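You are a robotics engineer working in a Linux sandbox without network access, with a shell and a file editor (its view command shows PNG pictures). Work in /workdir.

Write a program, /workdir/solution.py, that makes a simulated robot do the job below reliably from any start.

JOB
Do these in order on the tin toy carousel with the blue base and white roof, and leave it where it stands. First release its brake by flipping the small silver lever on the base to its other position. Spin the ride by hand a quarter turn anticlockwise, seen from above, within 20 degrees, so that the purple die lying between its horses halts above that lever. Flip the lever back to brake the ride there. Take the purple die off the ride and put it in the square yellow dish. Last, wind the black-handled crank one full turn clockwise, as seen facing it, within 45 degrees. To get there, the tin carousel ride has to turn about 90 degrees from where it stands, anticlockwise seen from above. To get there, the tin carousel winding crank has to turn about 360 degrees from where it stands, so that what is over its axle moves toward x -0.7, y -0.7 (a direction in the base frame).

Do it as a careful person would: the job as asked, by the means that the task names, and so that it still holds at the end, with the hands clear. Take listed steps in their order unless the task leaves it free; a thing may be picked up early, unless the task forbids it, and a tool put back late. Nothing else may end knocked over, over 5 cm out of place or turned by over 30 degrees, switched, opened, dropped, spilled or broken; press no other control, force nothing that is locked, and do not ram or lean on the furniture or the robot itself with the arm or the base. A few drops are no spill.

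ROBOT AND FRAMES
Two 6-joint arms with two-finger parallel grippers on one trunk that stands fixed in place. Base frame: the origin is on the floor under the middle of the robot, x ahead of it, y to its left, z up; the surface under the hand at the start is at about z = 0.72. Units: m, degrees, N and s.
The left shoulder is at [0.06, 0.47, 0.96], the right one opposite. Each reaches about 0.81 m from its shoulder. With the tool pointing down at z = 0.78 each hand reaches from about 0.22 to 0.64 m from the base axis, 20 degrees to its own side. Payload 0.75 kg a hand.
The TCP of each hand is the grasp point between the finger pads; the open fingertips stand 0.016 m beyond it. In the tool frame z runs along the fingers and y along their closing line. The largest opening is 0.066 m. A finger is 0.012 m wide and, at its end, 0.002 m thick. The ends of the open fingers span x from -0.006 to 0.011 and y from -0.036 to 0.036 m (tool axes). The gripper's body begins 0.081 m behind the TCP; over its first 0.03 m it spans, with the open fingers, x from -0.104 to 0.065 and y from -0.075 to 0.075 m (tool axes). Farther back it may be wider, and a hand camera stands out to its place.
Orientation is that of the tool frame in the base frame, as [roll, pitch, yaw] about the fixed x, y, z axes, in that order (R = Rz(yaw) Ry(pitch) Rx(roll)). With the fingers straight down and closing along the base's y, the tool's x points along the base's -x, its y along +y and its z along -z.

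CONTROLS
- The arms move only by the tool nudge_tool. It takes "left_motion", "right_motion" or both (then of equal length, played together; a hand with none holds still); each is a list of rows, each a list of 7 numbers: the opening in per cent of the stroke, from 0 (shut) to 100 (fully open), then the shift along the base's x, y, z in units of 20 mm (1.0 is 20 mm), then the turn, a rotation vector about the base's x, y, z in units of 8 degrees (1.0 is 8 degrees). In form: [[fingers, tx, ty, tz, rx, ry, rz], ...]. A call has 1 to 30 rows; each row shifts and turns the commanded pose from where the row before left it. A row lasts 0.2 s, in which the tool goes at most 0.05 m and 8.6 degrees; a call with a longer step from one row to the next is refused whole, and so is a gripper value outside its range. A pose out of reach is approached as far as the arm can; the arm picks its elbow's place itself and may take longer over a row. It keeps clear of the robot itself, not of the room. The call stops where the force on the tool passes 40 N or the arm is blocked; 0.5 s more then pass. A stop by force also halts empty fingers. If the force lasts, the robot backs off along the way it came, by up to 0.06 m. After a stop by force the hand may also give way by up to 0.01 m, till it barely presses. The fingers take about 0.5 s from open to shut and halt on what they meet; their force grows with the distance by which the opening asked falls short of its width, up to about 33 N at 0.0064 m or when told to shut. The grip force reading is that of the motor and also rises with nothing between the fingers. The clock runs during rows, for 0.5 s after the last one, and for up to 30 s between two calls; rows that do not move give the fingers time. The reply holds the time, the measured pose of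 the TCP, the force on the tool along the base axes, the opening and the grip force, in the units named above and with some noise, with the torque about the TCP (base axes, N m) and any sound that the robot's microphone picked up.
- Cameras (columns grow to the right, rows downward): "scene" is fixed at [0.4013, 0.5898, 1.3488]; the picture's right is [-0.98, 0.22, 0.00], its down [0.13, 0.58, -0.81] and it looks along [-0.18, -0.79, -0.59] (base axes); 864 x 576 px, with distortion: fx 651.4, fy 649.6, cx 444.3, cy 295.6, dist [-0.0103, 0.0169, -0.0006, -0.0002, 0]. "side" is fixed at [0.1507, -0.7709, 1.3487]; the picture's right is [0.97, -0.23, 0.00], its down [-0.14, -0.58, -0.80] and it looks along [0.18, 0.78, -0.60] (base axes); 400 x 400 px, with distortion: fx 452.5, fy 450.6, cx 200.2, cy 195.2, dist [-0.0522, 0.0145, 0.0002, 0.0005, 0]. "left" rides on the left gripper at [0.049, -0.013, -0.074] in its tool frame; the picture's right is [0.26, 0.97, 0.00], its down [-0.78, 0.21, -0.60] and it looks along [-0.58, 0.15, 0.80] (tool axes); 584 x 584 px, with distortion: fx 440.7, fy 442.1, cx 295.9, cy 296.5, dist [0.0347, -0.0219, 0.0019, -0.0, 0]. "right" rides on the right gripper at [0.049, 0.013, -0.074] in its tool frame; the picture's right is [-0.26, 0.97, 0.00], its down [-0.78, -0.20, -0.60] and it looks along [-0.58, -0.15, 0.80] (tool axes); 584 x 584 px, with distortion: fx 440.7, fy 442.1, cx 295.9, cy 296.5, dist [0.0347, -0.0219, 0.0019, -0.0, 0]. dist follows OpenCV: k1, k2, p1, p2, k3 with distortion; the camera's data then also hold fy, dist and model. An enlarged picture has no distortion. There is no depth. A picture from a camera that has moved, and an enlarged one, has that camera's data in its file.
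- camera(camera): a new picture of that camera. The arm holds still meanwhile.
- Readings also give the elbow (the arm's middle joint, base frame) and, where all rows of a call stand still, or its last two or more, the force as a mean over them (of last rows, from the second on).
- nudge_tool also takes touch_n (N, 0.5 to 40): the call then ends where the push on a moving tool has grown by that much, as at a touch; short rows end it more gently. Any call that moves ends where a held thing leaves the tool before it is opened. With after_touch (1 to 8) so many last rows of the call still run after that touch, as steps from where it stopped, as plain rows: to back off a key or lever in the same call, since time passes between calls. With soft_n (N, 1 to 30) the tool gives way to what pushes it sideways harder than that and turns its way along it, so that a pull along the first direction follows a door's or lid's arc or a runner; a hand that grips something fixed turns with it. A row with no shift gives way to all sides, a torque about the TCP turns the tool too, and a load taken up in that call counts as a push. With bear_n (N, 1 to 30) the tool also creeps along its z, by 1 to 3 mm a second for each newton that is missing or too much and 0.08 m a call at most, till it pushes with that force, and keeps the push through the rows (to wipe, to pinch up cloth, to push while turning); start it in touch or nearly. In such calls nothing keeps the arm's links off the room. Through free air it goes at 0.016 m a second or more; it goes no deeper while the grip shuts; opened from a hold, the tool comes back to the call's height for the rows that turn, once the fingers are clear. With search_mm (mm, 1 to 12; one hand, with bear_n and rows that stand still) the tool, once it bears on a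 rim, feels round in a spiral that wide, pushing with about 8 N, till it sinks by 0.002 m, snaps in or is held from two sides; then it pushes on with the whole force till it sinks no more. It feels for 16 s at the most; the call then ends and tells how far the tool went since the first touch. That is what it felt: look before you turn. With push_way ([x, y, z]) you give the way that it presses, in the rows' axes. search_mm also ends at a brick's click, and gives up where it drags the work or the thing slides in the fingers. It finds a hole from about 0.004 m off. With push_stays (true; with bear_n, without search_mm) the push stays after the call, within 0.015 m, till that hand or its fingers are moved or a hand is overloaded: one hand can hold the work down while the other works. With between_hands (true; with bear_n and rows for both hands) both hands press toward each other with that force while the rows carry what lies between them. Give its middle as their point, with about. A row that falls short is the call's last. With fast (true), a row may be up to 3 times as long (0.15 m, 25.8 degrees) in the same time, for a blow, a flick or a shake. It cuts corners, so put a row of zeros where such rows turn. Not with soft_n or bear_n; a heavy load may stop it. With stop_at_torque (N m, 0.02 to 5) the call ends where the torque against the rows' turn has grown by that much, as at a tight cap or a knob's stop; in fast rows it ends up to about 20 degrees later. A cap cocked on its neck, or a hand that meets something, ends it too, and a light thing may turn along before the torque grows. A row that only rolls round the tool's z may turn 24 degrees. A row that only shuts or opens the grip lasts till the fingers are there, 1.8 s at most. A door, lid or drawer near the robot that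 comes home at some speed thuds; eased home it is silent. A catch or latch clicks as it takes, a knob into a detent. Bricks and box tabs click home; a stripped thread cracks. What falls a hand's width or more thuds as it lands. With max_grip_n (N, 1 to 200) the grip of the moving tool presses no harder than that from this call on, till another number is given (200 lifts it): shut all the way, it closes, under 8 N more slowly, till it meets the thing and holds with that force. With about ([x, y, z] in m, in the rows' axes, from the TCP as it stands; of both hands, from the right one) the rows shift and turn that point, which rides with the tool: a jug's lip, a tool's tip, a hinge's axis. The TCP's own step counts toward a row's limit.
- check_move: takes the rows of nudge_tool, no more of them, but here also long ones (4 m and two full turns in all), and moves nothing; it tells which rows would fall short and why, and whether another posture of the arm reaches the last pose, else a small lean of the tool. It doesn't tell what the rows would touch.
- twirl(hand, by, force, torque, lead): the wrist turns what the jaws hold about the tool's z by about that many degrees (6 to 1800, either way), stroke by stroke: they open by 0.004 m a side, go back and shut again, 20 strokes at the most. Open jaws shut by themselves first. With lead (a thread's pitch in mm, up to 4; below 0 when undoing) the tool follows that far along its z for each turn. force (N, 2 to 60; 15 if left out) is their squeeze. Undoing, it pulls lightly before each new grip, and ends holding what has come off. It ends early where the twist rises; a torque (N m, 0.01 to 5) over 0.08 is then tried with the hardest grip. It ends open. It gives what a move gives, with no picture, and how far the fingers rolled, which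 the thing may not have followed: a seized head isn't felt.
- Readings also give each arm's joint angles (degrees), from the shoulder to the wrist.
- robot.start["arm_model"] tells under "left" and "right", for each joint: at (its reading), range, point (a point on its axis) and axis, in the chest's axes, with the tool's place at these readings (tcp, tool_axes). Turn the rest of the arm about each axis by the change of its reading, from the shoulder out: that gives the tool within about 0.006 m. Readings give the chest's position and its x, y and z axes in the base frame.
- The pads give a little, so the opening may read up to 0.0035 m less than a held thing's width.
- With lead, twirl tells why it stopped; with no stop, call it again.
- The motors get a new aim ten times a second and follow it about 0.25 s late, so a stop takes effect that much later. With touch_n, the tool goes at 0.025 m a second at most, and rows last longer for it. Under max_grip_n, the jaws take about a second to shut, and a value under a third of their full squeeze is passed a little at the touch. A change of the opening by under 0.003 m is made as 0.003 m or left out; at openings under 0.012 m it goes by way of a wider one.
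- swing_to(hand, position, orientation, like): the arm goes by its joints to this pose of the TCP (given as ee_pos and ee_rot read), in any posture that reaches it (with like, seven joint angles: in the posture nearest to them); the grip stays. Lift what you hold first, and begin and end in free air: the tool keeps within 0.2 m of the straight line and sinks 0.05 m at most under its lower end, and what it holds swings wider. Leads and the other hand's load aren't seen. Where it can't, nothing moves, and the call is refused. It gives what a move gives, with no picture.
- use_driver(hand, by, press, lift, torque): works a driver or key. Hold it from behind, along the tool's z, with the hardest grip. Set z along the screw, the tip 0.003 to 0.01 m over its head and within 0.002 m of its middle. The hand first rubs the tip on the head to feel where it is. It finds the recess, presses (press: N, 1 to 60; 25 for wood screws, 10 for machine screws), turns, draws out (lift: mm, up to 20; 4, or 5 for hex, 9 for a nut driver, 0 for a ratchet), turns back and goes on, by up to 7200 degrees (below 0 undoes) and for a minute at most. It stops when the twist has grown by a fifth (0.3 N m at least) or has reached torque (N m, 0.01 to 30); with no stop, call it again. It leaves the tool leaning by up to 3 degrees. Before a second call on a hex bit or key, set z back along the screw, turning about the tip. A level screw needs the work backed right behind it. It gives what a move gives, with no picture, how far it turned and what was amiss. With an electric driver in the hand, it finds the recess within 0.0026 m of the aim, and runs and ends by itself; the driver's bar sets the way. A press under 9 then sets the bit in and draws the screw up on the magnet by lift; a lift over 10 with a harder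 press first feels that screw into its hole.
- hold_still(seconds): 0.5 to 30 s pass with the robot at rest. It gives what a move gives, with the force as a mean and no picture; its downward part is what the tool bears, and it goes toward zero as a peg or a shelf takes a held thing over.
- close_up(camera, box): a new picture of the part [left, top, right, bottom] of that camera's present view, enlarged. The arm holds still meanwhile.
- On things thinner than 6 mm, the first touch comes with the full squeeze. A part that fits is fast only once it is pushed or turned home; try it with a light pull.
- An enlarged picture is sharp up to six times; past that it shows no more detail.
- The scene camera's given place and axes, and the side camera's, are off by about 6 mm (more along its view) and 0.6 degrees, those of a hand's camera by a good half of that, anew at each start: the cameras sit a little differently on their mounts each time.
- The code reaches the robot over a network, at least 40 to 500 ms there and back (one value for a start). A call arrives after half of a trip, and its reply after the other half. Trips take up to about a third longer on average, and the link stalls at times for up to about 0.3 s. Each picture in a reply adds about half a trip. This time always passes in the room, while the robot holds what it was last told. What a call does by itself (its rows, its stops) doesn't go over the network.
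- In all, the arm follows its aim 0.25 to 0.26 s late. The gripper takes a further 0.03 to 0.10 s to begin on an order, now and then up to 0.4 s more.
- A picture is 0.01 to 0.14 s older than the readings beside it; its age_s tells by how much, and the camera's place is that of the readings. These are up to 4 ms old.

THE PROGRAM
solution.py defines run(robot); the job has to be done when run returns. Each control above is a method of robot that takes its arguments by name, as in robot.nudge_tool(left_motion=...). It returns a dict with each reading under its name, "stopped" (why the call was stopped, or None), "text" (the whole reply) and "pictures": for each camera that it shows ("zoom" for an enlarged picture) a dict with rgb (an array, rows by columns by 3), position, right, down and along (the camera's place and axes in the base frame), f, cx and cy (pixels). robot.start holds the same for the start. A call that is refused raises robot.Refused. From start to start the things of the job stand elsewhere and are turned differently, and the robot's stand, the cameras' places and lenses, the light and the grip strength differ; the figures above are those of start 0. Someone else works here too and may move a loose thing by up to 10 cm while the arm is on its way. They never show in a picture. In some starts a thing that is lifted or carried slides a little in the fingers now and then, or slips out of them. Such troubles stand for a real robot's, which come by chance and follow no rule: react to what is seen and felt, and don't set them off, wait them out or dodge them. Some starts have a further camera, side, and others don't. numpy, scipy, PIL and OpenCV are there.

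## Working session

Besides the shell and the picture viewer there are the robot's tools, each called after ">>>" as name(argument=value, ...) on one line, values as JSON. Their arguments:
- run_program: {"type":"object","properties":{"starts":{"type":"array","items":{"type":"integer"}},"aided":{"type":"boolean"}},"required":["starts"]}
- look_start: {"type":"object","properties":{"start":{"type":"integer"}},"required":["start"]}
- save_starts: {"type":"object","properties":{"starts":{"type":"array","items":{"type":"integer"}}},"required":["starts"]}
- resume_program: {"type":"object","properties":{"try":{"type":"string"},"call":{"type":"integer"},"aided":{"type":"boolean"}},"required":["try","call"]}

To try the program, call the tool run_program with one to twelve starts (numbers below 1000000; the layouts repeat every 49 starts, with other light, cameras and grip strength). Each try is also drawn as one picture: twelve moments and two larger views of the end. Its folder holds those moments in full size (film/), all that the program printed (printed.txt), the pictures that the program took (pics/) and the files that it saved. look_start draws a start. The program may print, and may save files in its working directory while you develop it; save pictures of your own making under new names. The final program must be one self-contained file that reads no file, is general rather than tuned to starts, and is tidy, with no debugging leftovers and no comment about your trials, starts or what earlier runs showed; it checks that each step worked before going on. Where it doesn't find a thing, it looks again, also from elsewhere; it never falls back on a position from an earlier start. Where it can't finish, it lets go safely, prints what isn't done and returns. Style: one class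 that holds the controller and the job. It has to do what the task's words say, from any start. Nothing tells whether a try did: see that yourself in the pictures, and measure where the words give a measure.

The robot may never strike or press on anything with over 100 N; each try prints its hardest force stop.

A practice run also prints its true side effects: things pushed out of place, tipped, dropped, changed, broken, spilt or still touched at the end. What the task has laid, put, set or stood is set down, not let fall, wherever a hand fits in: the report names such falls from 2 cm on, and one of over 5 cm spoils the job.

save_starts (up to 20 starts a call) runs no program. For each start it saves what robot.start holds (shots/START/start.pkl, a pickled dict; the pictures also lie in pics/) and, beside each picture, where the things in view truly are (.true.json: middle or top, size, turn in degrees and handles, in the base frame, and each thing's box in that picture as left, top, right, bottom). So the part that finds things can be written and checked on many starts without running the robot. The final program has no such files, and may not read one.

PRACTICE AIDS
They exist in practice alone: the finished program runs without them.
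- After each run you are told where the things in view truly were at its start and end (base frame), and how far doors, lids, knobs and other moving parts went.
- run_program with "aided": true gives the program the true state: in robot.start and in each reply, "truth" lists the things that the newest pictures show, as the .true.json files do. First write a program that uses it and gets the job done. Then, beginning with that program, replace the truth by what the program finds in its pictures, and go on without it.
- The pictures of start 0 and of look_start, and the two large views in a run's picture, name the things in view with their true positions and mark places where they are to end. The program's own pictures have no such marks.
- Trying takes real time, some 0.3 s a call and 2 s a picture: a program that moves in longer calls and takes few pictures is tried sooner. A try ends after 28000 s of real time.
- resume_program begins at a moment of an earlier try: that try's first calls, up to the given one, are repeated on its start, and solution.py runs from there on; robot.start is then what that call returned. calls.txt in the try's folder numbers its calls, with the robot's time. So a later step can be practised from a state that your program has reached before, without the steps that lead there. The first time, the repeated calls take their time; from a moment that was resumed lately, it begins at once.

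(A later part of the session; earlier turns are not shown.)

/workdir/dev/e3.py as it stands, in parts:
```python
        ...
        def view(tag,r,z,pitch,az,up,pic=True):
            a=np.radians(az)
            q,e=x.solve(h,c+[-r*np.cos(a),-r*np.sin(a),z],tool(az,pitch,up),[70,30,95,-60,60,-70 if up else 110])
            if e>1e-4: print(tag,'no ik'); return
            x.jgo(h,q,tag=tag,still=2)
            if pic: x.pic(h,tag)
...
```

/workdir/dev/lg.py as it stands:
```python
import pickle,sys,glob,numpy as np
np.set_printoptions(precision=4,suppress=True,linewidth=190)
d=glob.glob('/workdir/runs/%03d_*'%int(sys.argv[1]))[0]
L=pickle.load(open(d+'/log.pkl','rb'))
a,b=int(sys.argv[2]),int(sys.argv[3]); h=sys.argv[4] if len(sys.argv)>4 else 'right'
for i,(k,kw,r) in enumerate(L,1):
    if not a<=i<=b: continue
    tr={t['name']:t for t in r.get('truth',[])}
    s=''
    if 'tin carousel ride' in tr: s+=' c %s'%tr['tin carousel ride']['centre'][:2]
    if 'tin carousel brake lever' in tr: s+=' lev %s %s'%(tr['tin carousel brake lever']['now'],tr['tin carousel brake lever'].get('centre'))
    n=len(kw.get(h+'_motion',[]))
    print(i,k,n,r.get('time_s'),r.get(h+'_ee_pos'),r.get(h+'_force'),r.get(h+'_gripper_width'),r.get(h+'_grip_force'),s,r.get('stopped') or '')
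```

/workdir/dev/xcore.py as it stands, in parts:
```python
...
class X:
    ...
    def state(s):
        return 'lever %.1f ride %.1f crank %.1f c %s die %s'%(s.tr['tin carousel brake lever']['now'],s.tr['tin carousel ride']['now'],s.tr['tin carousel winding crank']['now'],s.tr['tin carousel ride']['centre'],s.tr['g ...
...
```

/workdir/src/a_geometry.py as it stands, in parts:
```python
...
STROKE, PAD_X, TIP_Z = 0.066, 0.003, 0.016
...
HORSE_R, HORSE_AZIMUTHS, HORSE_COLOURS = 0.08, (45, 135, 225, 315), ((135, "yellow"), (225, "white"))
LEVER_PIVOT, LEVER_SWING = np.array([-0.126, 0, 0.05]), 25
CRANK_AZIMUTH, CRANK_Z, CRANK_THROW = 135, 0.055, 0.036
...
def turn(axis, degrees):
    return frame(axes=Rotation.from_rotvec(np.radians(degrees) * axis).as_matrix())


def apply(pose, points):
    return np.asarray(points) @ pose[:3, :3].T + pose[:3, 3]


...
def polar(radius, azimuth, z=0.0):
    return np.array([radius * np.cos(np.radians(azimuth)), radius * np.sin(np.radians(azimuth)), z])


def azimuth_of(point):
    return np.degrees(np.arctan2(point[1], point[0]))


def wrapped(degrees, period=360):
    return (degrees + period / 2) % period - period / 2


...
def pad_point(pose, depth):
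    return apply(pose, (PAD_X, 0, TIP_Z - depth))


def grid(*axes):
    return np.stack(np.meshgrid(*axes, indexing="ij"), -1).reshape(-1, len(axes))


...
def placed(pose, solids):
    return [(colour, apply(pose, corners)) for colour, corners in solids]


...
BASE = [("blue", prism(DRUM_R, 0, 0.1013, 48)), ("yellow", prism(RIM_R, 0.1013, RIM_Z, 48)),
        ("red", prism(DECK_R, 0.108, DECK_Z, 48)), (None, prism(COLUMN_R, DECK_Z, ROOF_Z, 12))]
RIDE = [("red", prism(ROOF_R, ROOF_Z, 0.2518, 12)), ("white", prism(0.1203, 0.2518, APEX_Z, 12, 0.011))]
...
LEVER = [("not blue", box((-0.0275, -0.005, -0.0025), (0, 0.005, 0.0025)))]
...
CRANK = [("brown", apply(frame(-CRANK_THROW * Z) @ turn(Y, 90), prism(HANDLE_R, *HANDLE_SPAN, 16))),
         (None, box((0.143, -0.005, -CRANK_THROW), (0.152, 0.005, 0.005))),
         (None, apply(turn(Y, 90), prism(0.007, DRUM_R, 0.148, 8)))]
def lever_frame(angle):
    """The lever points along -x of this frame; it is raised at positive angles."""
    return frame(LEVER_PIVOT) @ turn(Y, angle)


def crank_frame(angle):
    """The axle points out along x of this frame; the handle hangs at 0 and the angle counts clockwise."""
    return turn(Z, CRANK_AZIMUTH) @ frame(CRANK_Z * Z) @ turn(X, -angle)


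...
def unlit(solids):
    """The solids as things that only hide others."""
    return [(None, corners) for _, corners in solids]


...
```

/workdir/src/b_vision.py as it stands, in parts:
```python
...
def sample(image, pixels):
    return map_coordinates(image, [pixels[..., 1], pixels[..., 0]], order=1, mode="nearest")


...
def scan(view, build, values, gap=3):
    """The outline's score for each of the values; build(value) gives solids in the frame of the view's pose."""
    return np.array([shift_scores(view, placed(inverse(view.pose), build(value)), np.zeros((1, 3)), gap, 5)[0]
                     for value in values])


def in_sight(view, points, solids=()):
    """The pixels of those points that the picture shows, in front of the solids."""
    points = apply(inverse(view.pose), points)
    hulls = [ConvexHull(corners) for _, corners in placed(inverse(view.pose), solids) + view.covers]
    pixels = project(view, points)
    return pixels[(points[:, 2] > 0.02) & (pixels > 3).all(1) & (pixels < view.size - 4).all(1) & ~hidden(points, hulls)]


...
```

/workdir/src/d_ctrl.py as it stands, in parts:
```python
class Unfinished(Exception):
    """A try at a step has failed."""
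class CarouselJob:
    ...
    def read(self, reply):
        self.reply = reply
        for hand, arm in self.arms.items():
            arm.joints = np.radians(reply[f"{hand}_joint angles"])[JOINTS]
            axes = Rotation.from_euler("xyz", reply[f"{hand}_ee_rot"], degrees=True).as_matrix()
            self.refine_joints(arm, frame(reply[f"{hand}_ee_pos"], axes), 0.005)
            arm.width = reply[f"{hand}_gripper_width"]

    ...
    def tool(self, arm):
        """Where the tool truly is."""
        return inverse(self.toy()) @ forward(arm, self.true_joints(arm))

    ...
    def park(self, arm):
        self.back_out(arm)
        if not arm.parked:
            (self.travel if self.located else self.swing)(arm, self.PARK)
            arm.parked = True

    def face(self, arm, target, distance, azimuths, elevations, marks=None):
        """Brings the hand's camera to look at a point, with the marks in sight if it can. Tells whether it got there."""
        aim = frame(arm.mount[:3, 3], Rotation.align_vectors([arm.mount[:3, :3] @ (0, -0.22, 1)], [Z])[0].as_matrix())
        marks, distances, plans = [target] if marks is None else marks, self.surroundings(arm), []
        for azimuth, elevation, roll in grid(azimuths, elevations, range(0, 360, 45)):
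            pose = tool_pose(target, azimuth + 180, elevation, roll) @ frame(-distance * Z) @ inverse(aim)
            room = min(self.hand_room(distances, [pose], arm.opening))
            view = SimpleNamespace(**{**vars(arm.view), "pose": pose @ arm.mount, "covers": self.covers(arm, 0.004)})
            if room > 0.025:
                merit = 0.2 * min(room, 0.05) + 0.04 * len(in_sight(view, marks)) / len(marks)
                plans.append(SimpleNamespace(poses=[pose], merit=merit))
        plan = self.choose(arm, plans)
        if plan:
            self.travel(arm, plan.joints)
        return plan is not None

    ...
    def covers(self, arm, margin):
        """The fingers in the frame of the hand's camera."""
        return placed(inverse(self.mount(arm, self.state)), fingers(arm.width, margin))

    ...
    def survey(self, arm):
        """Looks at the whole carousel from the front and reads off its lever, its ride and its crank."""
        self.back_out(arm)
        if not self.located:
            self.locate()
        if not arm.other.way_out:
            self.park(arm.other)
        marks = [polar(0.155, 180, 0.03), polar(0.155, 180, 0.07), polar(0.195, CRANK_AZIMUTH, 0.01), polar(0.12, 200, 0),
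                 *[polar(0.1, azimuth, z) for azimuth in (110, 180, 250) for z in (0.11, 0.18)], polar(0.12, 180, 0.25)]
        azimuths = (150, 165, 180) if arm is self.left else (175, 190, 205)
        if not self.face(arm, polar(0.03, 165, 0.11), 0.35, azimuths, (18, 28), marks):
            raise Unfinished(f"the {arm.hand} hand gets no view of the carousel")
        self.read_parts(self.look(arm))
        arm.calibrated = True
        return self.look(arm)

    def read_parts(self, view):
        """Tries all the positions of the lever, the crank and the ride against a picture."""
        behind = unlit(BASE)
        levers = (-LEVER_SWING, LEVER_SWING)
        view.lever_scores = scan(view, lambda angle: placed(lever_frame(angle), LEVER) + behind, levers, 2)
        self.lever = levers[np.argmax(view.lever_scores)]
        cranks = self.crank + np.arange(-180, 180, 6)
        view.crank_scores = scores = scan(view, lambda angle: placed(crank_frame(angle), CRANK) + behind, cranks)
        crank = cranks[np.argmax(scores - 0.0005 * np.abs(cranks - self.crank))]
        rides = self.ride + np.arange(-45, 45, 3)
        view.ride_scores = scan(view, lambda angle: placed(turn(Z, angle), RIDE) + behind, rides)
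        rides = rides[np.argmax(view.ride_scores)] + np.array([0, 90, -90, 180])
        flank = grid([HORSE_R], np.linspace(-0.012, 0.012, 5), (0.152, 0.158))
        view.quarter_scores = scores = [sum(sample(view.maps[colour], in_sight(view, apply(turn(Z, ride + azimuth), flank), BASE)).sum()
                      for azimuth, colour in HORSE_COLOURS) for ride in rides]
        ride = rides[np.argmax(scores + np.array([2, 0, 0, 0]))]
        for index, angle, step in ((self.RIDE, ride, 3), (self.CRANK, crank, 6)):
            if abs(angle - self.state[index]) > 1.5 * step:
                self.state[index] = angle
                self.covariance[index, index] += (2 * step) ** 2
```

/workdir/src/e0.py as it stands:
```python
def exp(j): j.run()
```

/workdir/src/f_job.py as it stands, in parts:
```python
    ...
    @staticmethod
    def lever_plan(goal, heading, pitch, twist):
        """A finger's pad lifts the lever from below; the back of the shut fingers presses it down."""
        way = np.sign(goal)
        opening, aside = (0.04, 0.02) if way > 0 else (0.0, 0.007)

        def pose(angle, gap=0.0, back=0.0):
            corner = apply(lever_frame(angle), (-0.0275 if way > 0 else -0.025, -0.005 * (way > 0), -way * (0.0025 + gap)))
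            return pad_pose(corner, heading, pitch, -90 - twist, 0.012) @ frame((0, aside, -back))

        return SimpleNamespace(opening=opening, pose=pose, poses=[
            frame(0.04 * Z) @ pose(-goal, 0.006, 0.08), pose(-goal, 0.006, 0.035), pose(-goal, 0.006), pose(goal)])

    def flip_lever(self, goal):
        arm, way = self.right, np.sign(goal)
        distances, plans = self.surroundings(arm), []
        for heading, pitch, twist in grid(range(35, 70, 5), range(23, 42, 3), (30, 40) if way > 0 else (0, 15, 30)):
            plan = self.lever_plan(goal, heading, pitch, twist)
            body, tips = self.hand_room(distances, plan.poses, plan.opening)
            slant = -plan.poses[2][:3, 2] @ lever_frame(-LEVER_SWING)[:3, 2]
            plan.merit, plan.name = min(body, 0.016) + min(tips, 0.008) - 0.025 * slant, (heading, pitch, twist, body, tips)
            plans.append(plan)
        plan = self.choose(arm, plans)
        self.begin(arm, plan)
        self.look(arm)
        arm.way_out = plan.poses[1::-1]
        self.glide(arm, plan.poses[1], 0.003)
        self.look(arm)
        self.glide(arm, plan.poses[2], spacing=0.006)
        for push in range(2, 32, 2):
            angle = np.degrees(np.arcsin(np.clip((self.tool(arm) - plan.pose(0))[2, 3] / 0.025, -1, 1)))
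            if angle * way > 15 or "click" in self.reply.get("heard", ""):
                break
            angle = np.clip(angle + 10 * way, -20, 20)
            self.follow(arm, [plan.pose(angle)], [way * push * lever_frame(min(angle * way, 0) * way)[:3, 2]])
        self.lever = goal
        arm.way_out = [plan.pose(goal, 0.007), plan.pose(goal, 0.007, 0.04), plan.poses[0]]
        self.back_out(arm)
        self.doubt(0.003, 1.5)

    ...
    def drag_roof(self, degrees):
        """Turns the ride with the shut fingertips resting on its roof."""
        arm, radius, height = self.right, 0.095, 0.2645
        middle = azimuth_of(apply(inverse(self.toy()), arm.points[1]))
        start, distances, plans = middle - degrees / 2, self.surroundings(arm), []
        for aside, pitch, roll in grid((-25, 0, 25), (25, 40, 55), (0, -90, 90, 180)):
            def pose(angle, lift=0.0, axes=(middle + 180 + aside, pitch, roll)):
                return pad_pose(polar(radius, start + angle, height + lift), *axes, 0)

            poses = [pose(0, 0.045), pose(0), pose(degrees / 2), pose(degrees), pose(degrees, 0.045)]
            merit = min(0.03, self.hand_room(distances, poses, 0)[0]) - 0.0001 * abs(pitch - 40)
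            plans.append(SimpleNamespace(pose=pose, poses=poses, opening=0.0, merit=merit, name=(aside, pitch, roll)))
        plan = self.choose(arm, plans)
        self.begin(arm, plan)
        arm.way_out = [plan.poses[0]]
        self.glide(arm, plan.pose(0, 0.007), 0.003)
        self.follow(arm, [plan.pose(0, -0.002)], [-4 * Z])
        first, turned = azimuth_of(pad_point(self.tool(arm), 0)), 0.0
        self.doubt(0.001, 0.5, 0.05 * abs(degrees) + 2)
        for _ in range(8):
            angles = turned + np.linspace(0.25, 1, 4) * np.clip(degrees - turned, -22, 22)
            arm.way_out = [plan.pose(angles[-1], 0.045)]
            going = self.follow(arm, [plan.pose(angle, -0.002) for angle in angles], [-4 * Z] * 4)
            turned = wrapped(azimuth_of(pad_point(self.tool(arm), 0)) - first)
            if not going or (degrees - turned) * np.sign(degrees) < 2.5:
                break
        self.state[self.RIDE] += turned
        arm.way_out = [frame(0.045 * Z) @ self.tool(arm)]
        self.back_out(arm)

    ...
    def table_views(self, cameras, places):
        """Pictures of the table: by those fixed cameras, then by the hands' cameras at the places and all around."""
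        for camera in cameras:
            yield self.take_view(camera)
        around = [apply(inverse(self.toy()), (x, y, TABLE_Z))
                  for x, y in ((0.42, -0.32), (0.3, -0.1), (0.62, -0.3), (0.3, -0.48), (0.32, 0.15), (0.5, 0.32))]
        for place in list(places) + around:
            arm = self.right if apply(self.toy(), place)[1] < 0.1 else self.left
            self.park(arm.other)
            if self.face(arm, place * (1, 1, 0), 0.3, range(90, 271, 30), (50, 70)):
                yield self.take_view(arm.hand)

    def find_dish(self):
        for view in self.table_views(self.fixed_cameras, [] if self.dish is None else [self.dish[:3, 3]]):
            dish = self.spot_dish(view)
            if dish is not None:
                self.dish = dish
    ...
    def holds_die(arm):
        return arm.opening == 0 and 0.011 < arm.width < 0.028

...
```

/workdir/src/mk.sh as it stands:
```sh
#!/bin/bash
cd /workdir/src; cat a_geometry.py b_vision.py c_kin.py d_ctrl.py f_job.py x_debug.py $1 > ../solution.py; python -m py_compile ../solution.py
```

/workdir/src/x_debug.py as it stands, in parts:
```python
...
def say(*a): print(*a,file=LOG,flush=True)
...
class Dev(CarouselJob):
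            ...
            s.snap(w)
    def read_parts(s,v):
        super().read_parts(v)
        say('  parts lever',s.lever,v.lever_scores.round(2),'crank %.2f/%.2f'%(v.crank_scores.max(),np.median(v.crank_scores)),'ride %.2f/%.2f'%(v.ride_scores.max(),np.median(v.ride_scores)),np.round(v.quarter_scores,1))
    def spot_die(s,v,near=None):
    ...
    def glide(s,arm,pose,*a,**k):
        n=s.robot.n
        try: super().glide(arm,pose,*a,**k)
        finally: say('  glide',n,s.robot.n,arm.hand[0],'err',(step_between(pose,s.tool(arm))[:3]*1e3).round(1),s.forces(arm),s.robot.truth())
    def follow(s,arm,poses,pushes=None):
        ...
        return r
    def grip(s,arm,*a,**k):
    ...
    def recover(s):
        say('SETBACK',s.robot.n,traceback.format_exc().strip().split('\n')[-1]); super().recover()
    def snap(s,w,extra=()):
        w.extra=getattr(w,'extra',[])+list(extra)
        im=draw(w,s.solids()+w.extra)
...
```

View /workdir/dev/o.png

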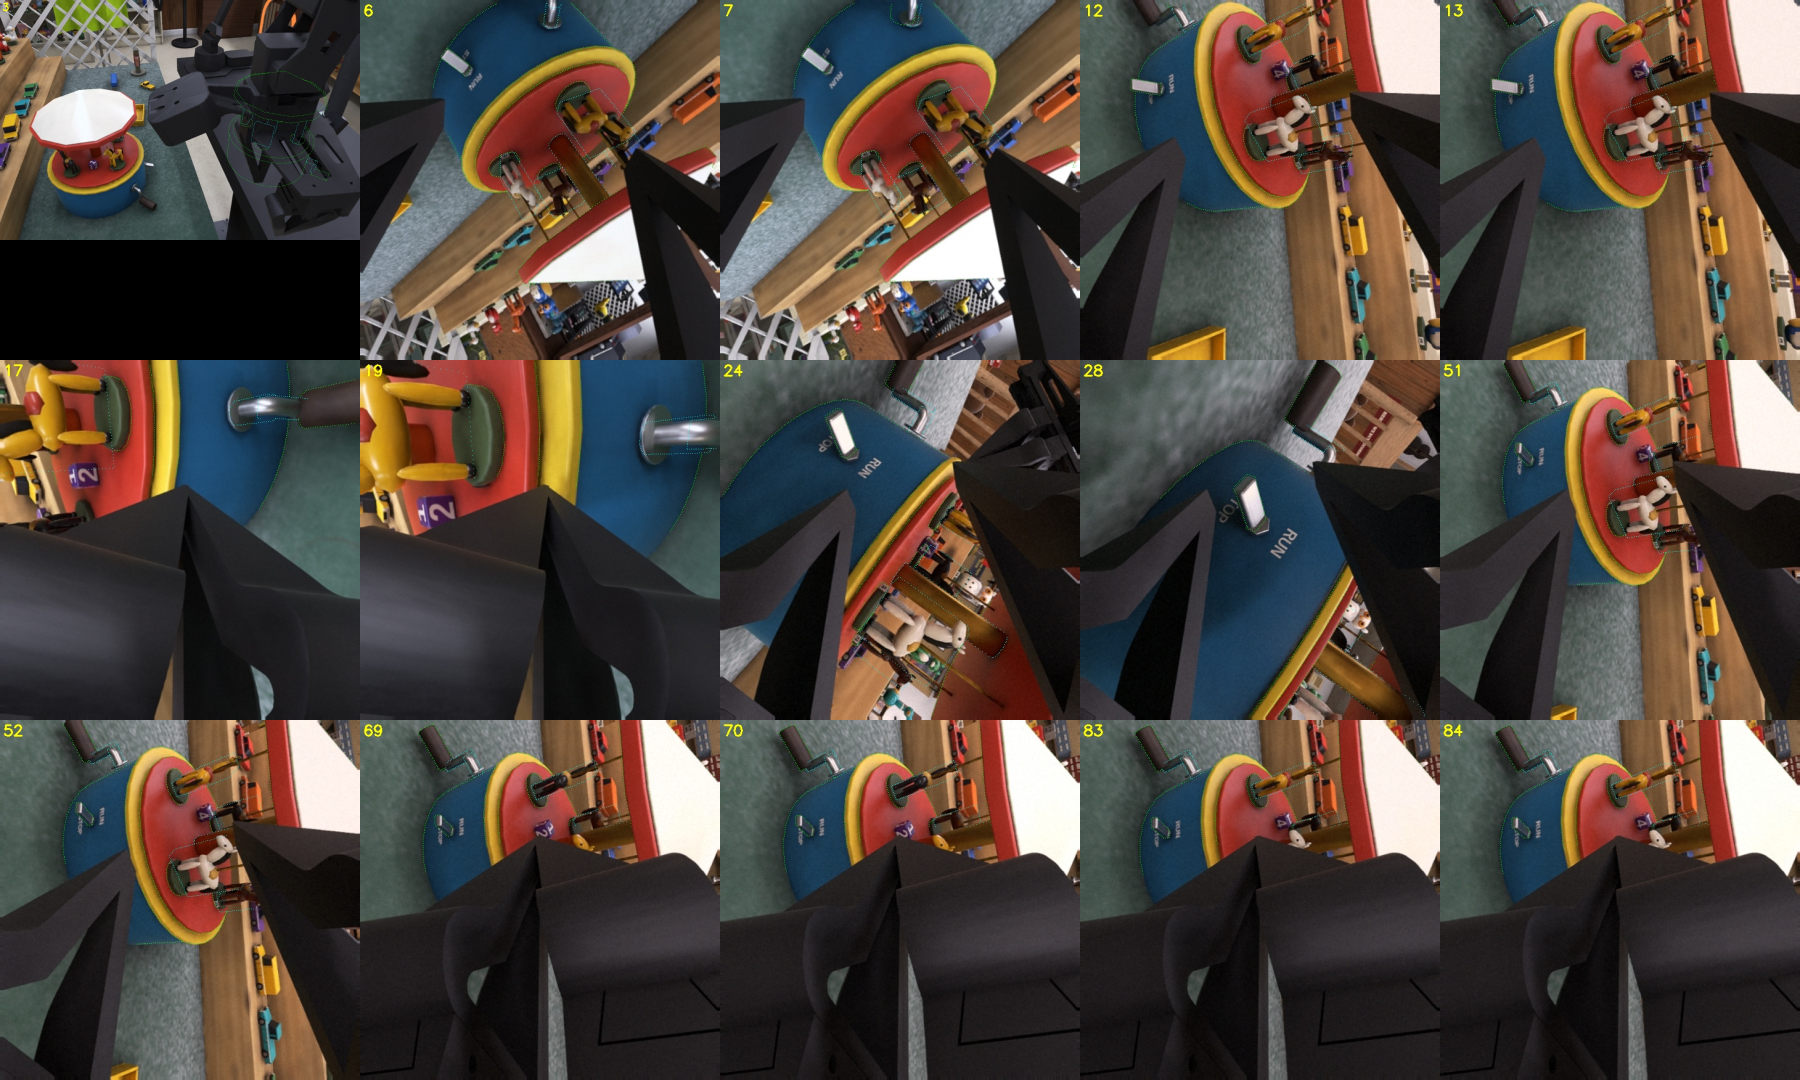

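```bash
cd /workdir; sed -i "s/    n=len(kw/    if 'tin carousel ride' in tr: s+=' ride %s'%tr['tin carousel ride']['now']\n    n=len(kw/" dev/lg.py; python3 dev/lg.py 16 78 90 | cut -c1-170; grep -n "glide" runs/016_start0/trace.txt | awk '{print $3,$4,$(NF-8),$(NF-7)}' | sed -n 5,32p | tr '\n' ';'; grep " look" runs/016_start0/trace.txt | awk 'NR%2==0{print $2,$(NF-8)}' | tr '\n' ';'
```

```text
78 nudge_tool 6 114.7 [0.4121, 0.0028, 0.9974] [-6.6, -11.8, 7.0] 0.0 26.0  c [0.527, 0.007] lev 50.0 [0.387, 0.014, 0.777] ride -3.6 
79 nudge_tool 6 116.5 [0.4117, 0.0172, 0.9976] [-5.8, -13.4, 7.8] 0.0 25.3  c [0.527, 0.007] lev 50.0 [0.387, 0.014, 0.777] ride -11.8 
80 nudge_tool 7 118.4 [0.4114, 0.0174, 1.039] [-0.5, -0.7, -9.4] 0.0 25.9  c [0.527, 0.007] lev 50.0 [0.387, 0.014, 0.777] ride -10.9 
81 swing_to 0 120.4 [0.3776, -0.0791, 1.0757] [6.1, 13.6, -1.2] 0.0 25.8  c [0.527, 0.007] lev 50.0 [0.387, 0.014, 0.777] ride -10.9 
82 swing_to 0 122.2 [0.2736, -0.0703, 0.9538] [1.6, 2.3, 5.4] 0.0 26.0  c [0.527, 0.007] lev 50.0 [0.387, 0.014, 0.777] ride -10.9 
83 camera 0 None None None None None  c [0.527, 0.007] lev 50.0 [0.387, 0.014, 0.777] ride -10.9 
84 camera 0 None None None None None  c [0.527, 0.007] lev 50.0 [0.387, 0.014, 0.777] ride -10.9 
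85 swing_to 0 126.0 [0.4487, -0.156, 1.0469] [-0.3, 0.5, -7.9] 0.0 25.6  c [0.527, 0.007] lev 50.0 [0.387, 0.014, 0.777] ride -10.9 
86 swing_to 0 127.8 [0.5193, -0.0854, 1.0371] [-12.0, -13.4, -3.0] 0.0 25.4  c [0.527, 0.007] lev 50.0 [0.387, 0.014, 0.777] ride -10.9 
87 nudge_tool 6 129.6 [0.5203, -0.0853, 1.0011] [1.5, 2.0, 6.5] 0.0 25.8  c [0.527, 0.007] lev 50.0 [0.387, 0.014, 0.777] ride -10.9 
88 nudge_tool 3 130.8 [0.5193, -0.0839, 0.9978] [4.2, 3.4, 7.0] 0.0 25.4  c [0.527, 0.007] lev 50.0 [0.387, 0.014, 0.777] ride -28.0 
89 nudge_tool 3 132.0 [0.5237, -0.0914, 0.9934] [5.8, 0.2, 16.1] 0.0 25.6  c [0.527, 0.007] lev 50.0 [0.387, 0.014, 0.777] ride -21.9 
90 nudge_tool 6 133.8 [0.4842, -0.0863, 0.9947] [7.7, 4.4, 6.6] 0.0 25.6  c [0.527, 0.007] lev 50.0 [0.387, 0.014, 0.777] ride -44.8 
55 59 ride -1.1;72 73 ride 83.8;86 88 ride -28.0;101 102 ride -122.3;119 120 ride -220.8;131 132 ride -270.2;146 148 ride -366.3;161 162 ride -473.6;180 183 ride -573.8;195 198 ride -634.4;211 214 ride -737.2;227 228 ride -839.6;245 246 ride -932.4;258 259 ride -989.8;272 274 ride -1076.4;287 288 ride -1166.1;304 305 ride -1262.9;318 319 ride -1350.9;335 336 ride -1452.8;352 353 ride -1552.3;369 370 ride -1657.8;382 383 ride -1712.1;397 398 ride -1801.9;412 413 ride -1899.7;7 ride;13 ride;19 ride;28 ride;52 ride;70 ride;84 ride;99 ride;113 ride;116 ride;129 ride;144 ride;159 ride;174 ride;177 ride;192 ride;209 ride;224 ride;239 ride;242 ride;256 ride;269 ride;284 ride;298 ride;301 ride;316 ride;330 ride;348 ride;364 ride;367 ride;379 ride;394 ride;409 ride;425 ride;
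```

```bash
cd /workdir/src; python3 - <<'E'
import re
s=open('d_ctrl.py').read()
i=s.index("    def read_parts")
s=s[:i]+'''    def read_parts(self, view):
        """Tries all the positions of the lever, the crank and the ride against a picture."""
        behind = unlit(BASE)
        levers = (-LEVER_SWING, LEVER_SWING)
        view.lever_scores = lever_scores = scan(view, lambda angle: placed(lever_frame(angle), LEVER) + behind, levers, 2)
        cranks = self.crank + np.arange(-180, 180, 6)
        view.crank_scores = crank_scores = scan(view, lambda angle: placed(crank_frame(angle), CRANK) + behind, cranks)
        if lever_scores.max() < 0.2 or np.ptp(lever_scores) < 0.1 or crank_scores.max() < 0.35:
            raise Unfinished("the lever or the crank isn't to be seen")
        self.lever = levers[np.argmax(lever_scores)]
        rides = self.ride + np.arange(-45, 45, 3)
        view.ride_scores = scan(view, lambda angle: placed(turn(Z, angle), RIDE) + behind, rides)
        rides = rides[np.argmax(view.ride_scores)] + np.array([0, 90, -90, 180])
        flank, quarters = grid([HORSE_R], np.linspace(-0.012, 0.012, 5), (0.152, 0.158)), np.array([4.0, 0, 0, 0])
        for index, ride in enumerate(rides):
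            for azimuth, colour in HORSE_COLOURS:
                if abs(wrapped(ride + azimuth - azimuth_of(view.pose[:3, 3]))) < 85:
                    pixels = in_sight(view, apply(turn(Z, ride + azimuth), flank))
                    quarters[index] += (sample(view.maps[colour], pixels) - 0.3).sum()
        view.quarter_scores = quarters
        for index, angle, step in ((self.RIDE, rides[np.argmax(quarters)], 3), (self.CRANK, cranks[np.argmax(crank_scores)], 6)):
            if abs(angle - self.state[index]) > 1.5 * step:
                self.state[index] = angle
                self.covariance[index, index] += (2 * step) ** 2

'''
s=s.replace('''            view = SimpleNamespace(**{**vars(arm.view), "pose": pose @ arm.mount, "covers": self.covers(arm, 0.004)})
''','''            view = SimpleNamespace(pose=pose @ arm.mount, covers=self.covers(arm, 0.006), focal=1.25 * arm.view.focal,
                                   centre=arm.view.centre, size=arm.view.size)
''')
s=s.replace('''        if not arm.other.way_out:
            self.park(arm.other)
        marks = [polar(0.155, 180, 0.03), polar(0.155, 180, 0.07), polar(0.195, CRANK_AZIMUTH, 0.01), polar(0.12, 200, 0),
                 *[polar(0.1, azimuth, z) for azimuth in (110, 180, 250) for z in (0.11, 0.18)], polar(0.12, 180, 0.25)]
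        azimuths = (150, 165, 180) if arm is self.left else (175, 190, 205)
        if not self.face(arm, polar(0.03, 165, 0.11), 0.35, azimuths, (18, 28), marks):
''','''        self.park(arm.other)
        if not self.holds_die(arm) and arm.opening < STROKE:
            self.grip(arm, STROKE)
        marks = [polar(0.155, 180, 0.03), polar(0.155, 180, 0.07), polar(0.195, CRANK_AZIMUTH, 0.01)] * 3
        marks += [polar(0.1, azimuth, z) for azimuth in (120, 180, 240) for z in (0.11, 0.17)] + [polar(0.12, 180, 0.25)]
        azimuths = (150, 165, 180) if arm is self.left else (175, 190, 205)
        if not self.face(arm, polar(0.08, 165, 0.09), 0.34, azimuths, (20, 30), marks):
''')
s=s.replace("0.04 * len(in_sight(view, marks))","0.1 * len(in_sight(view, marks))")
open('d_ctrl.py','w').write(s)

s=open('f_job.py').read()
s=s.replace('''    def lever_plan(goal, heading, pitch, twist):
        """A finger's pad lifts the lever from below; the back of the shut fingers presses it down."""
        way = np.sign(goal)
        opening, aside = (0.04, 0.02) if way > 0 else (0.0, 0.007)
''','''    def lever_plan(goal, heading, pitch):
        """A finger's pad lifts the lever from below; the back of the shut fingers presses it down.

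        The hand is twisted till the pad lies level along the lever, so that it meets the lever's very end.
        """
        way = np.sign(goal)
        opening, aside = (0.04, 0.02) if way > 0 else (0.0, 0.007)
        twist = np.degrees(np.arctan(np.sin(np.radians(pitch)) / np.tan(np.radians(heading))))
''')
s=s.replace('''        for heading, pitch, twist in grid(range(35, 70, 5), range(23, 42, 3), (30, 40) if way > 0 else (0, 15, 30)):
            plan = self.lever_plan(goal, heading, pitch, twist)''','''        for heading, pitch in grid(range(35, 70, 5), range(23, 42, 3)):
            plan = self.lever_plan(goal, heading, pitch)''')
s=s.replace("(heading, pitch, twist, body, tips)","(heading, pitch, body, tips)")
s=s.replace('''        self.glide(arm, plan.pose(0, 0.007), 0.003)
        self.follow(arm, [plan.pose(0, -0.002)], [-4 * Z])
        first, turned = azimuth_of(pad_point(self.tool(arm), 0)), 0.0
''','''        self.glide(arm, plan.pose(0, 0.015), 0.004)
        self.follow(arm, [plan.pose(0, lift) for lift in (0.01, 0.005, 0, -0.004)], np.outer((0, 0, -1, -2), Z))
        tip = pad_point(self.tool(arm), 0)
        first, turned, lift = azimuth_of(tip), 0.0, tip[2] - height - 0.001
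''')
s=s.replace("[plan.pose(angle, -0.002) for angle in angles]","[plan.pose(angle, lift) for angle in angles]")
s=s.replace("0.095, 0.2645","0.095, 0.268")
open('f_job.py','w').write(s)
s=open('x_debug.py').read()
s=s.replace('''        super().read_parts(v)
        say(''','''        try: super().read_parts(v)
        except Unfinished: say('  parts failed',v.lever_scores,v.crank_scores.max()); raise
        say(''')
s=s.replace("say('SETBACK',s.robot.n,traceback.format_exc().strip().split('\\n')[-1]); super().recover()","say('SETBACK',s.robot.n,traceback.format_exc().strip().split('\\n')[-1]); super().recover()\n        if s.robot.n>300: s.setbacks=9")
open('x_debug.py','w').write(s)
E
./mk.sh e0.py
```

```text
(no output)
```

>>> run_program(starts=[0], aided=true)

```text
start 0: the program ran to its end; ended at 436 s after 312 calls; force stops 0; side effects: none; picture: runs/017_start0/film.png
truly, at the start (base frame, m): tin carousel brake lever middle [0.38, 0.001, 0.763], turned to -0.0 degrees (shut 0.0, open 50.0); tin carousel ride middle [0.52, 0.0, 0.95], turned to 0.0 degrees (shut 0.0, open 360.0); game die middle [0.524, 0.049, 0.843], turned -129.0 degrees; finished badge dish middle [0.428, -0.324, 0.732], turned -7.0 degrees; tin carousel winding crank middle [0.404, 0.116, 0.744], turned to -0.0 degrees (shut 0.0, open 360.0); tin carousel middle [0.52, 0.0, 0.773], turned -135.0 degrees
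truly, at the end (base frame, m): tin carousel brake lever middle [0.4, 0.029, 0.763], turned to -0.0 degrees (shut 0.0, open 50.0); tin carousel ride middle [0.537, 0.0, 0.95], turned to 93.3 degrees (shut 0.0, open 360.0); game die middle [0.412, -0.326, 0.733], turned -106.0 degrees; finished badge dish middle [0.428, -0.324, 0.732], turned -7.0 degrees; tin carousel winding crank middle [0.422, 0.121, 0.765], turned to 289.5 degrees (shut 0.0, open 360.0); toy truck middle [0.33, -0.56, 0.733], turned -140.0 degrees; toy robot middle [0.36, -0.72, 0.786], turned -90.0 degrees
truly, parts that move: tin carousel brake lever turns from 0 (shut) to 50 (open) degrees: -0 at the start, -0 to 50 on the way, -0 at the end; tin carousel ride turns from 0 (shut) to 360 (open) degrees: 0 at the start, -1 to 93.3 on the way, 93.3 at the end; tin carousel winding crank turns from 0 (shut) to 360 (open) degrees: -0 at the start, -0.7 to 289.5 on the way, 289.5 at the end
Setback in putting the die in the dish: the dish isn't under the hand
Setback in putting the die in the dish: the die isn't to be seen
Setback in winding the crank: it hasn't come out right
Setback in winding the crank: the lever or the crank isn't to be seen
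Not done: winding the crank
cpu 42
```

```bash
cd /workdir; cat > dev/tr.sh <<'E'
#!/bin/bash
# tr.sh RUN START [from-step]
f=$(printf "/workdir/runs/%03d_start%s/trace.txt" $1 $2)
sed -n "/STEP.*${3:-finding}/,/STEP.*${4:-zzzz}/p" $f | sed -E 's/ +/ /g; s/\. / /g; s/\.\]/]/g; s/\[ /[/g; s/-0 /0 /g' | cut -c1-150
E
chmod +x dev/tr.sh; dev/tr.sh 17 0 | grep -v "^ glide" | head -130
```

```text
STEP 0 finding the carousel
 plan l 30 0.0s [] merit 91.2 score 88.8 q [86 9 123 -66 45 115]
 look 6 l m 0.76 h 296 jump [0.3 -1.3 -1.6] 6.2 ride 0.3 crank -1 yaw -0.1 | T lev 0 ride 0.0 crank 0 c [0.52, 0.0] y 0
 parts lever -25 [0.66 0.14] crank 0.65/0.00 ride 0.47/0.32 [14.1 -3 -3 0 ]
 look 7 l m 0.75 h 290 jump [-0.4 -0.4 -0.8] 0.1 ride 0.3 crank -1 yaw -0.1 | T lev 0 ride 0.0 crank 0 c [0.52, 0.0] y 0
STEP 7 releasing the brake
 plan r 30 0.0s [] merit 86.6 score 84.8 q [92 28 107 -79 78 -9]
 look 12 r m 0.91 h 263 jump [3.3 -14.8 -7.8] 4.5 ride 0.3 crank -1 yaw -0.0 | T lev 0 ride 0.0 crank 0 c [0.52, 0.0] y 0
 parts lever -25 [0.56 0.23] crank 0.65/0.01 ride 0.64/0.38 [11.8 -2.4 -3 0 ]
 look 13 r m 0.90 h 262 jump [0.1 0 0.1] 0.1 ride 0.3 crank -1 yaw -0.0 | T lev 0 ride 0.0 crank 0 c [0.52, 0.0] y 0
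 plan l 24 0.0s [] merit 19.2 score 17.1 q [27 21 123 104 35 -45]
 grip 14 l F [2 -2 -8] w 0.0 g 23
 look 17 l m 0.90 h 125 jump [5.8 7.4 0.2] 1.8 ride 0.2 crank -1 yaw -0.5 | T lev 0 ride 0.0 crank 0 c [0.52, 0.0] y 0
 look 19 l m 0.95 h 106 jump [0.3 -0.7 -0.9] 0.1 ride 0.2 crank -1 yaw -0.5 | T lev 0 ride 0.0 crank 0 c [0.52, 0.0] y 0
 push 21 l 20 err [0 0 -1] F [13 -10 29] w 0.0 g 23 | T lev 0 ride 0.0 crank 0 c [0.52, 0.0] y 0
 plan r 49 0.0s [55 29 0.0187 0.0119] merit 7.7 score 5.4 q [58 24 127 6 -32 68]
 grip 22 r F [-1 2 4] w 40.0 g 0
 look 27 r m 0.89 h 254 jump [3.8 -0.8 -0.1] 0.3 ride 0.3 crank -1 yaw -0.7 | T lev 0 ride -0.0 crank 0 c [0.52, 0.0] y 0
 look 31 r m 0.54 h 103 jump [0.3 -0.6 -0.8] 0.1 ride 0.4 crank -2 yaw -0.7 | T lev 0 ride 0.0 crank 0 c [0.52, 0.0] y 0
 push 34 r 2 err [1 -1 -0] F [7 10 -15] w 40.3 g 1 | T lev 2 ride 0.0 crank 0 c [0.52, 0.0] y 0
 push 35 r 4 err [0 -2 -0] F [7 10 -19] w 40.5 g 2 | T lev 9 ride 0.0 crank 0 c [0.52, 0.0] y 0
 HEARD 36 click
 push 36 r 6 err [3 3 8] F [0 -2 -10] w 41.0 g 3 | T lev 50 ride 0.0 crank 0 c [0.52, 0.0] y 0
 grip 44 r F [4 10 -11] w 66.0 g 0
 plan r 30 0.0s [] merit 87.0 score 84.7 q [93 28 106 -79 79 -10]
 look 49 r m 0.90 h 279 jump [-0.5 0 0.7] 0.3 ride 0.3 crank -2 yaw -0.8 | T lev 50 ride 0.0 crank 0 c [0.52, 0.0] y 0
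 parts lever 25 [0.03 0.42] crank 0.67/0.01 ride 0.61/0.43 [11.9 -2.4 -3 0 ]
 look 50 r m 0.90 h 281 jump [0 1.1 0.5] 0.3 ride 0.3 crank -2 yaw -0.9 | T lev 50 ride 0.0 crank 0 c [0.52, 0.0] y 0
STEP 50 turning the ride
 plan r 36 0.0s [-25 40 0] merit 30.0 score 28.3 q [63 22 77 -43 49 -118]
 grip 51 r F [1 -10 2] w 0.0 g 26
 push 57 r 2 err [0 0 5] F [-2 -3 11] w 0.0 g 26 | T lev 50 ride -1.0 crank 0 c [0.52, 0.0] y 0
 push 58 r 4 err [0 0 0] F [6 11 5] w 0.0 g 26 | T lev 50 ride 20.5 crank 0 c [0.52, 0.0] y 0
 push 59 r 4 err [-2 -1 -1] F [6 12 4] w 0.0 g 26 | T lev 50 ride 41.7 crank 0 c [0.52, 0.0] y 0
 push 60 r 4 err [0 -3 -0] F [-9 -14 5] w 0.0 g 25 | T lev 50 ride 64.3 crank 0 c [0.52, 0.0] y 0
 push 61 r 4 err [2 -3 -1] F [-9 -11 6] w 0.0 g 26 | T lev 50 ride 87.5 crank 0 c [0.52, 0.0] y 0
 grip 63 r F [6 6 -4] w 66.0 g 0
 plan r 30 0.0s [] merit 87.0 score 85.0 q [93 28 106 -78 79 -10]
 look 67 r m 0.91 h 286 jump [0.1 0.3 0.1] 0.2 ride 87.3 crank -2 yaw -0.9 | T lev 50 ride 87.3 crank 0 c [0.52, 0.0] y 0
 parts lever 25 [0.03 0.41] crank 0.68/-0.00 ride 0.65/0.43 [9.3 0 -4.9 -1.4]
 look 68 r m 0.91 h 286 jump [-0.3 0 0 ] 0.0 ride 87.3 crank -2 yaw -0.9 | T lev 50 ride 87.3 crank 0 c [0.52, 0.0] y 0
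 plan r 36 0.0s [-25 40 0] merit 30.0 score 28.2 q [56 13 90 -42 41 -121]
 grip 69 r F [1 0 4] w 0.0 g 26
 push 75 r 2 err [1 -2 5] F [1 4 14] w 0.0 g 26 | T lev 50 ride 88.2 crank 0 c [0.52, 0.0] y 0
 push 76 r 4 err [-2 -2 -0] F [5 9 2] w 0.0 g 26 | T lev 50 ride 91.1 crank 0 c [0.52, 0.0] y 0
 grip 78 r F [3 6 -4] w 66.0 g 0
 plan r 30 0.0s [] merit 87.0 score 85.2 q [93 29 106 -78 79 -10]
 look 82 r m 0.90 h 278 jump [-0.3 0.2 -0.4] 0.2 ride 90.7 crank -2 yaw -0.9 | T lev 50 ride 90.7 crank 0 c [0.52, 0.0] y 0
 parts lever 25 [0.03 0.43] crank 0.67/0.00 ride 0.64/0.42 [9.1 0 -4.8 -1.5]
 look 83 r m 0.90 h 276 jump [0.1 -0.1 0.1] 0.1 ride 90.7 crank -2 yaw -0.9 | T lev 50 ride 90.7 crank 0 c [0.52, 0.0] y 0
STEP 83 braking the ride
 plan r 49 0.0s [55 29 0.019 0.0099] merit 7.7 score 5.4 q [58 20 126 8 -27 66]
 grip 84 r F [1 -1 5] w 0.0 g 25
 look 89 r m 0.84 h 136 jump [0.6 0 -1.9] 0.2 ride 90.6 crank -2 yaw -0.9 | T lev 50 ride 90.7 crank 0 c [0.52, 0.0] y 0
 look 91 r m 0.78 h 111 jump [0 -0.9 -0.3] 0.1 ride 90.5 crank -2 yaw -0.8 | T lev 50 ride 90.7 crank 0 c [0.52, 0.0] y 0
 push 93 r 2 err [-2 -1 -3] F [5 5 6] w 0.0 g 26 | T lev 31 ride 90.7 crank 0 c [0.52, 0.0] y 0
 HEARD 94 click
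 push 94 r 4 err [-5 -2 -10] F [-2 -4 9] w 0.0 g 26 | T lev 0 ride 90.7 crank 0 c [0.52, 0.0] y 0
 grip 98 r F [4 10 -8] w 66.0 g 0
 plan r 30 0.0s [] merit 87.0 score 84.7 q [93 28 106 -78 79 -10]
 look 103 r m 0.92 h 287 jump [0 0.6 0.2] 0.3 ride 90.6 crank -2 yaw -0.8 | T lev 0 ride 90.7 crank 0 c [0.52, 0.0] y 0
 parts lever -25 [0.6 0.22] crank 0.67/0.01 ride 0.64/0.42 [9.1 0 -4.7 -1.4]
 look 104 r m 0.92 h 287 jump [0.1 0.2 0.1] 0.0 ride 90.6 crank -2 yaw -0.8 | T lev 0 ride 90.7 crank 0 c [0.52, 0.0] y 0
STEP 104 putting the die in the dish
 dish 105 [-87 -338.4 0 ] T [-87 -328 11]
 plan r 30 0.0s [] merit 87.0 score 87.0 q [93 28 106 -78 79 -10]
 look 107 r m 0.92 h 284 jump [0.1 0.3 0 ] 0.2 ride 90.6 crank -2 yaw -0.8 | T lev 0 ride 90.7 crank 0 c [0.52, 0.0] y 0
 parts lever -25 [0.59 0.23] crank 0.67/0.00 ride 0.64/0.42 [9.2 0 -4.7 -1.4]
 look 108 r m 0.91 h 281 jump [0 0 -0] 0.0 ride 90.6 crank -2 yaw -0.8 | T lev 0 ride 90.7 crank 0 c [0.52, 0.0] y 0
 die 108 [-46.3 0.6 122.9] yaw 23 T [-48 -1 122] yaw 53
 dish none 108
 plan r 29 0.0s [364.6415 23 0.009 0.0119 0 ] merit 11.8 score 11.0 q [76 43 90 -84 62 -52]
 plan l 0 0.0s None
 grip 109 r F [0 -10 4] w 34.0 g 0
 look 112 r m 0.83 h 227 jump [0.4 0 -2 ] 0.2 ride 90.6 crank -1 yaw -0.8 | T lev 0 ride 90.7 crank 0 c [0.52, 0.0] y 0
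 die 112 [-41.7 4.8 123.1] yaw 33 T [-48 -1 122] yaw 53
 look 114 r m 0.57 h 94 jump [-0.2 -0.7 -0.5] 0.1 ride 90.6 crank -1 yaw -0.7 | T lev 0 ride 90.7 crank 0 c [0.52, 0.0] y 0
 die none 114
 look 116 r m 0.75 h 70 jump [0.2 -0.2 -0.5] 0.1 ride 90.7 crank -1 yaw -0.7 | T lev 0 ride 90.7 crank 0 c [0.52, 0.0] y 0
 die none 116
 grip 121 r F [1 3 -0] w 24.0 g 33
 plan r 52 0.0s [-90 55 0.0313] merit 25.0 score 24.1 q [35 37 95 -29 73 -40]
 below False (7, np.float64(1.0))
 dish 127 [-88.4 -339.9 0 ] T [-88 -329 11]
 plan r 52 0.0s [-90 55 0.0313] merit 25.0 score 25.0 q [35 36 95 -29 73 -39]
 below False (6, np.float64(1.0))
 dish 130 [-88.4 -339.8 0 ] T [-88 -329 11]
 plan r 52 0.0s [-90 55 0.0313] merit 25.0 score 25.0 q [35 36 95 -29 73 -39]
 below False (6, np.float64(1.0))
 dish 133 [-88.5 -339.9 0 ] T [-88 -329 11]
SETBACK 133 <run_path>.Unfinished: the dish isn't under the hand
STEP 133 putting the die in the dish
 plan r 52 0.0s [-45 55 0.0313] merit 25.7 score 25.0 q [38 25 118 -52 46 -55]
 below False (4, np.float64(1.0))
 dish 136 [-88.4 -339.7 0 ] T [-88 -329 11]
 plan r 52 0.0s [-30 65 0.0522] merit 25.5 score 25.1 q [32 20 122 -43 33 -82]
 below False (4, np.float64(1.0))
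 dish 139 [-88.2 -339.6 0 ] T [-88 -329 11]
 plan r 52 0.0s [-60 75 0.0615] merit 25.8 score 25.4 q [29 24 111 -21 46 -76]
 below True (15, np.float64(1.0))
 grip 144 r F [-9 -5 6] w 40.0 g 0
 plan r 93 0.0s [] merit 110.8 score 109.9 q [35 -16 145 -53 31 -83]
 die none 147
 grip 148 r F [6 8 -4] w 66.0 g 0
 plan r 30 0.0s [] merit 87.0 score 85.0 q [92 28 106 -79 79 -10]
 look 151 r m 0.90 h 276 jump [-5 1 0.2] 0.3 ride 90.8 crank -1 yaw -0.5 | T lev 0 ride 93.0 crank 0 c [0.524, 0.001] y 0
 parts lever -25 [0.57 0.23] crank 0.68/0.00 ride 0.65/0.41 [7.7 0 -4.1 -1.4]
 look 152 r m 0.90 h 276 jump [-0.2 0.5 0.3] 0.2 ride 90.9 crank -1 yaw -0.5 | T lev 0 ride 93.0 crank 0 c [0.524, 0.001] y 0
 die none 152
 die none 153
 die none 154
 plan r 89 0.0s [] merit 110.7 score 109.8 q [52 17 104 -34 81 -37]
 die none 156
 plan r 77 0.0s [] merit 110.9 score 110.6 q [64 11 104 -13 68 -33]
 die none 158
 plan r 82 0.0s [] merit 111.0 score 109.2 q [32 17 108 -29 26 123]
 die none 163
 plan r 86 0.0s [] merit 111.1 score 109.2 q [-59 3 133 41 67 105]
 die none 166
 plan l 87 0.0s [] merit 10.8 score 9.2 q [75 29 85 -15 84 68]
 die none 170
 plan l 88 0.0s [] merit 10.8 score 9.4 q [14 17 94 5 75 -19]
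 die none 174
 grip 175 l F [19 -5 -1] w 66.0 g 0
 plan l 30 0.0s [] merit 91.8 score 89.4 q [84 8 125 -67 43 115]
 look 178 l m 0.76 h 303 jump [-0.6 1.3 0.2] 0.3 ride 91.0 crank -1 yaw -0.4 | T lev 0 ride 93.0 crank 0 c [0.524, 0.001] y 0
 parts lever -25 [0.67 0.18] crank 0.67/0.00 ride 0.46/0.31 [9.7 0 -5 -1.8]
 look 179 l m 0.77 h 305 jump [-0.1 0.3 0.1] 0.2 ride 91.1 crank -1 yaw -0.3 | T lev 0 ride 93.0 crank 0 c [0.524, 0.001] y 0
 die none 179
SETBACK 179 <run_path>.Unfinished: the die isn't to be seen
```

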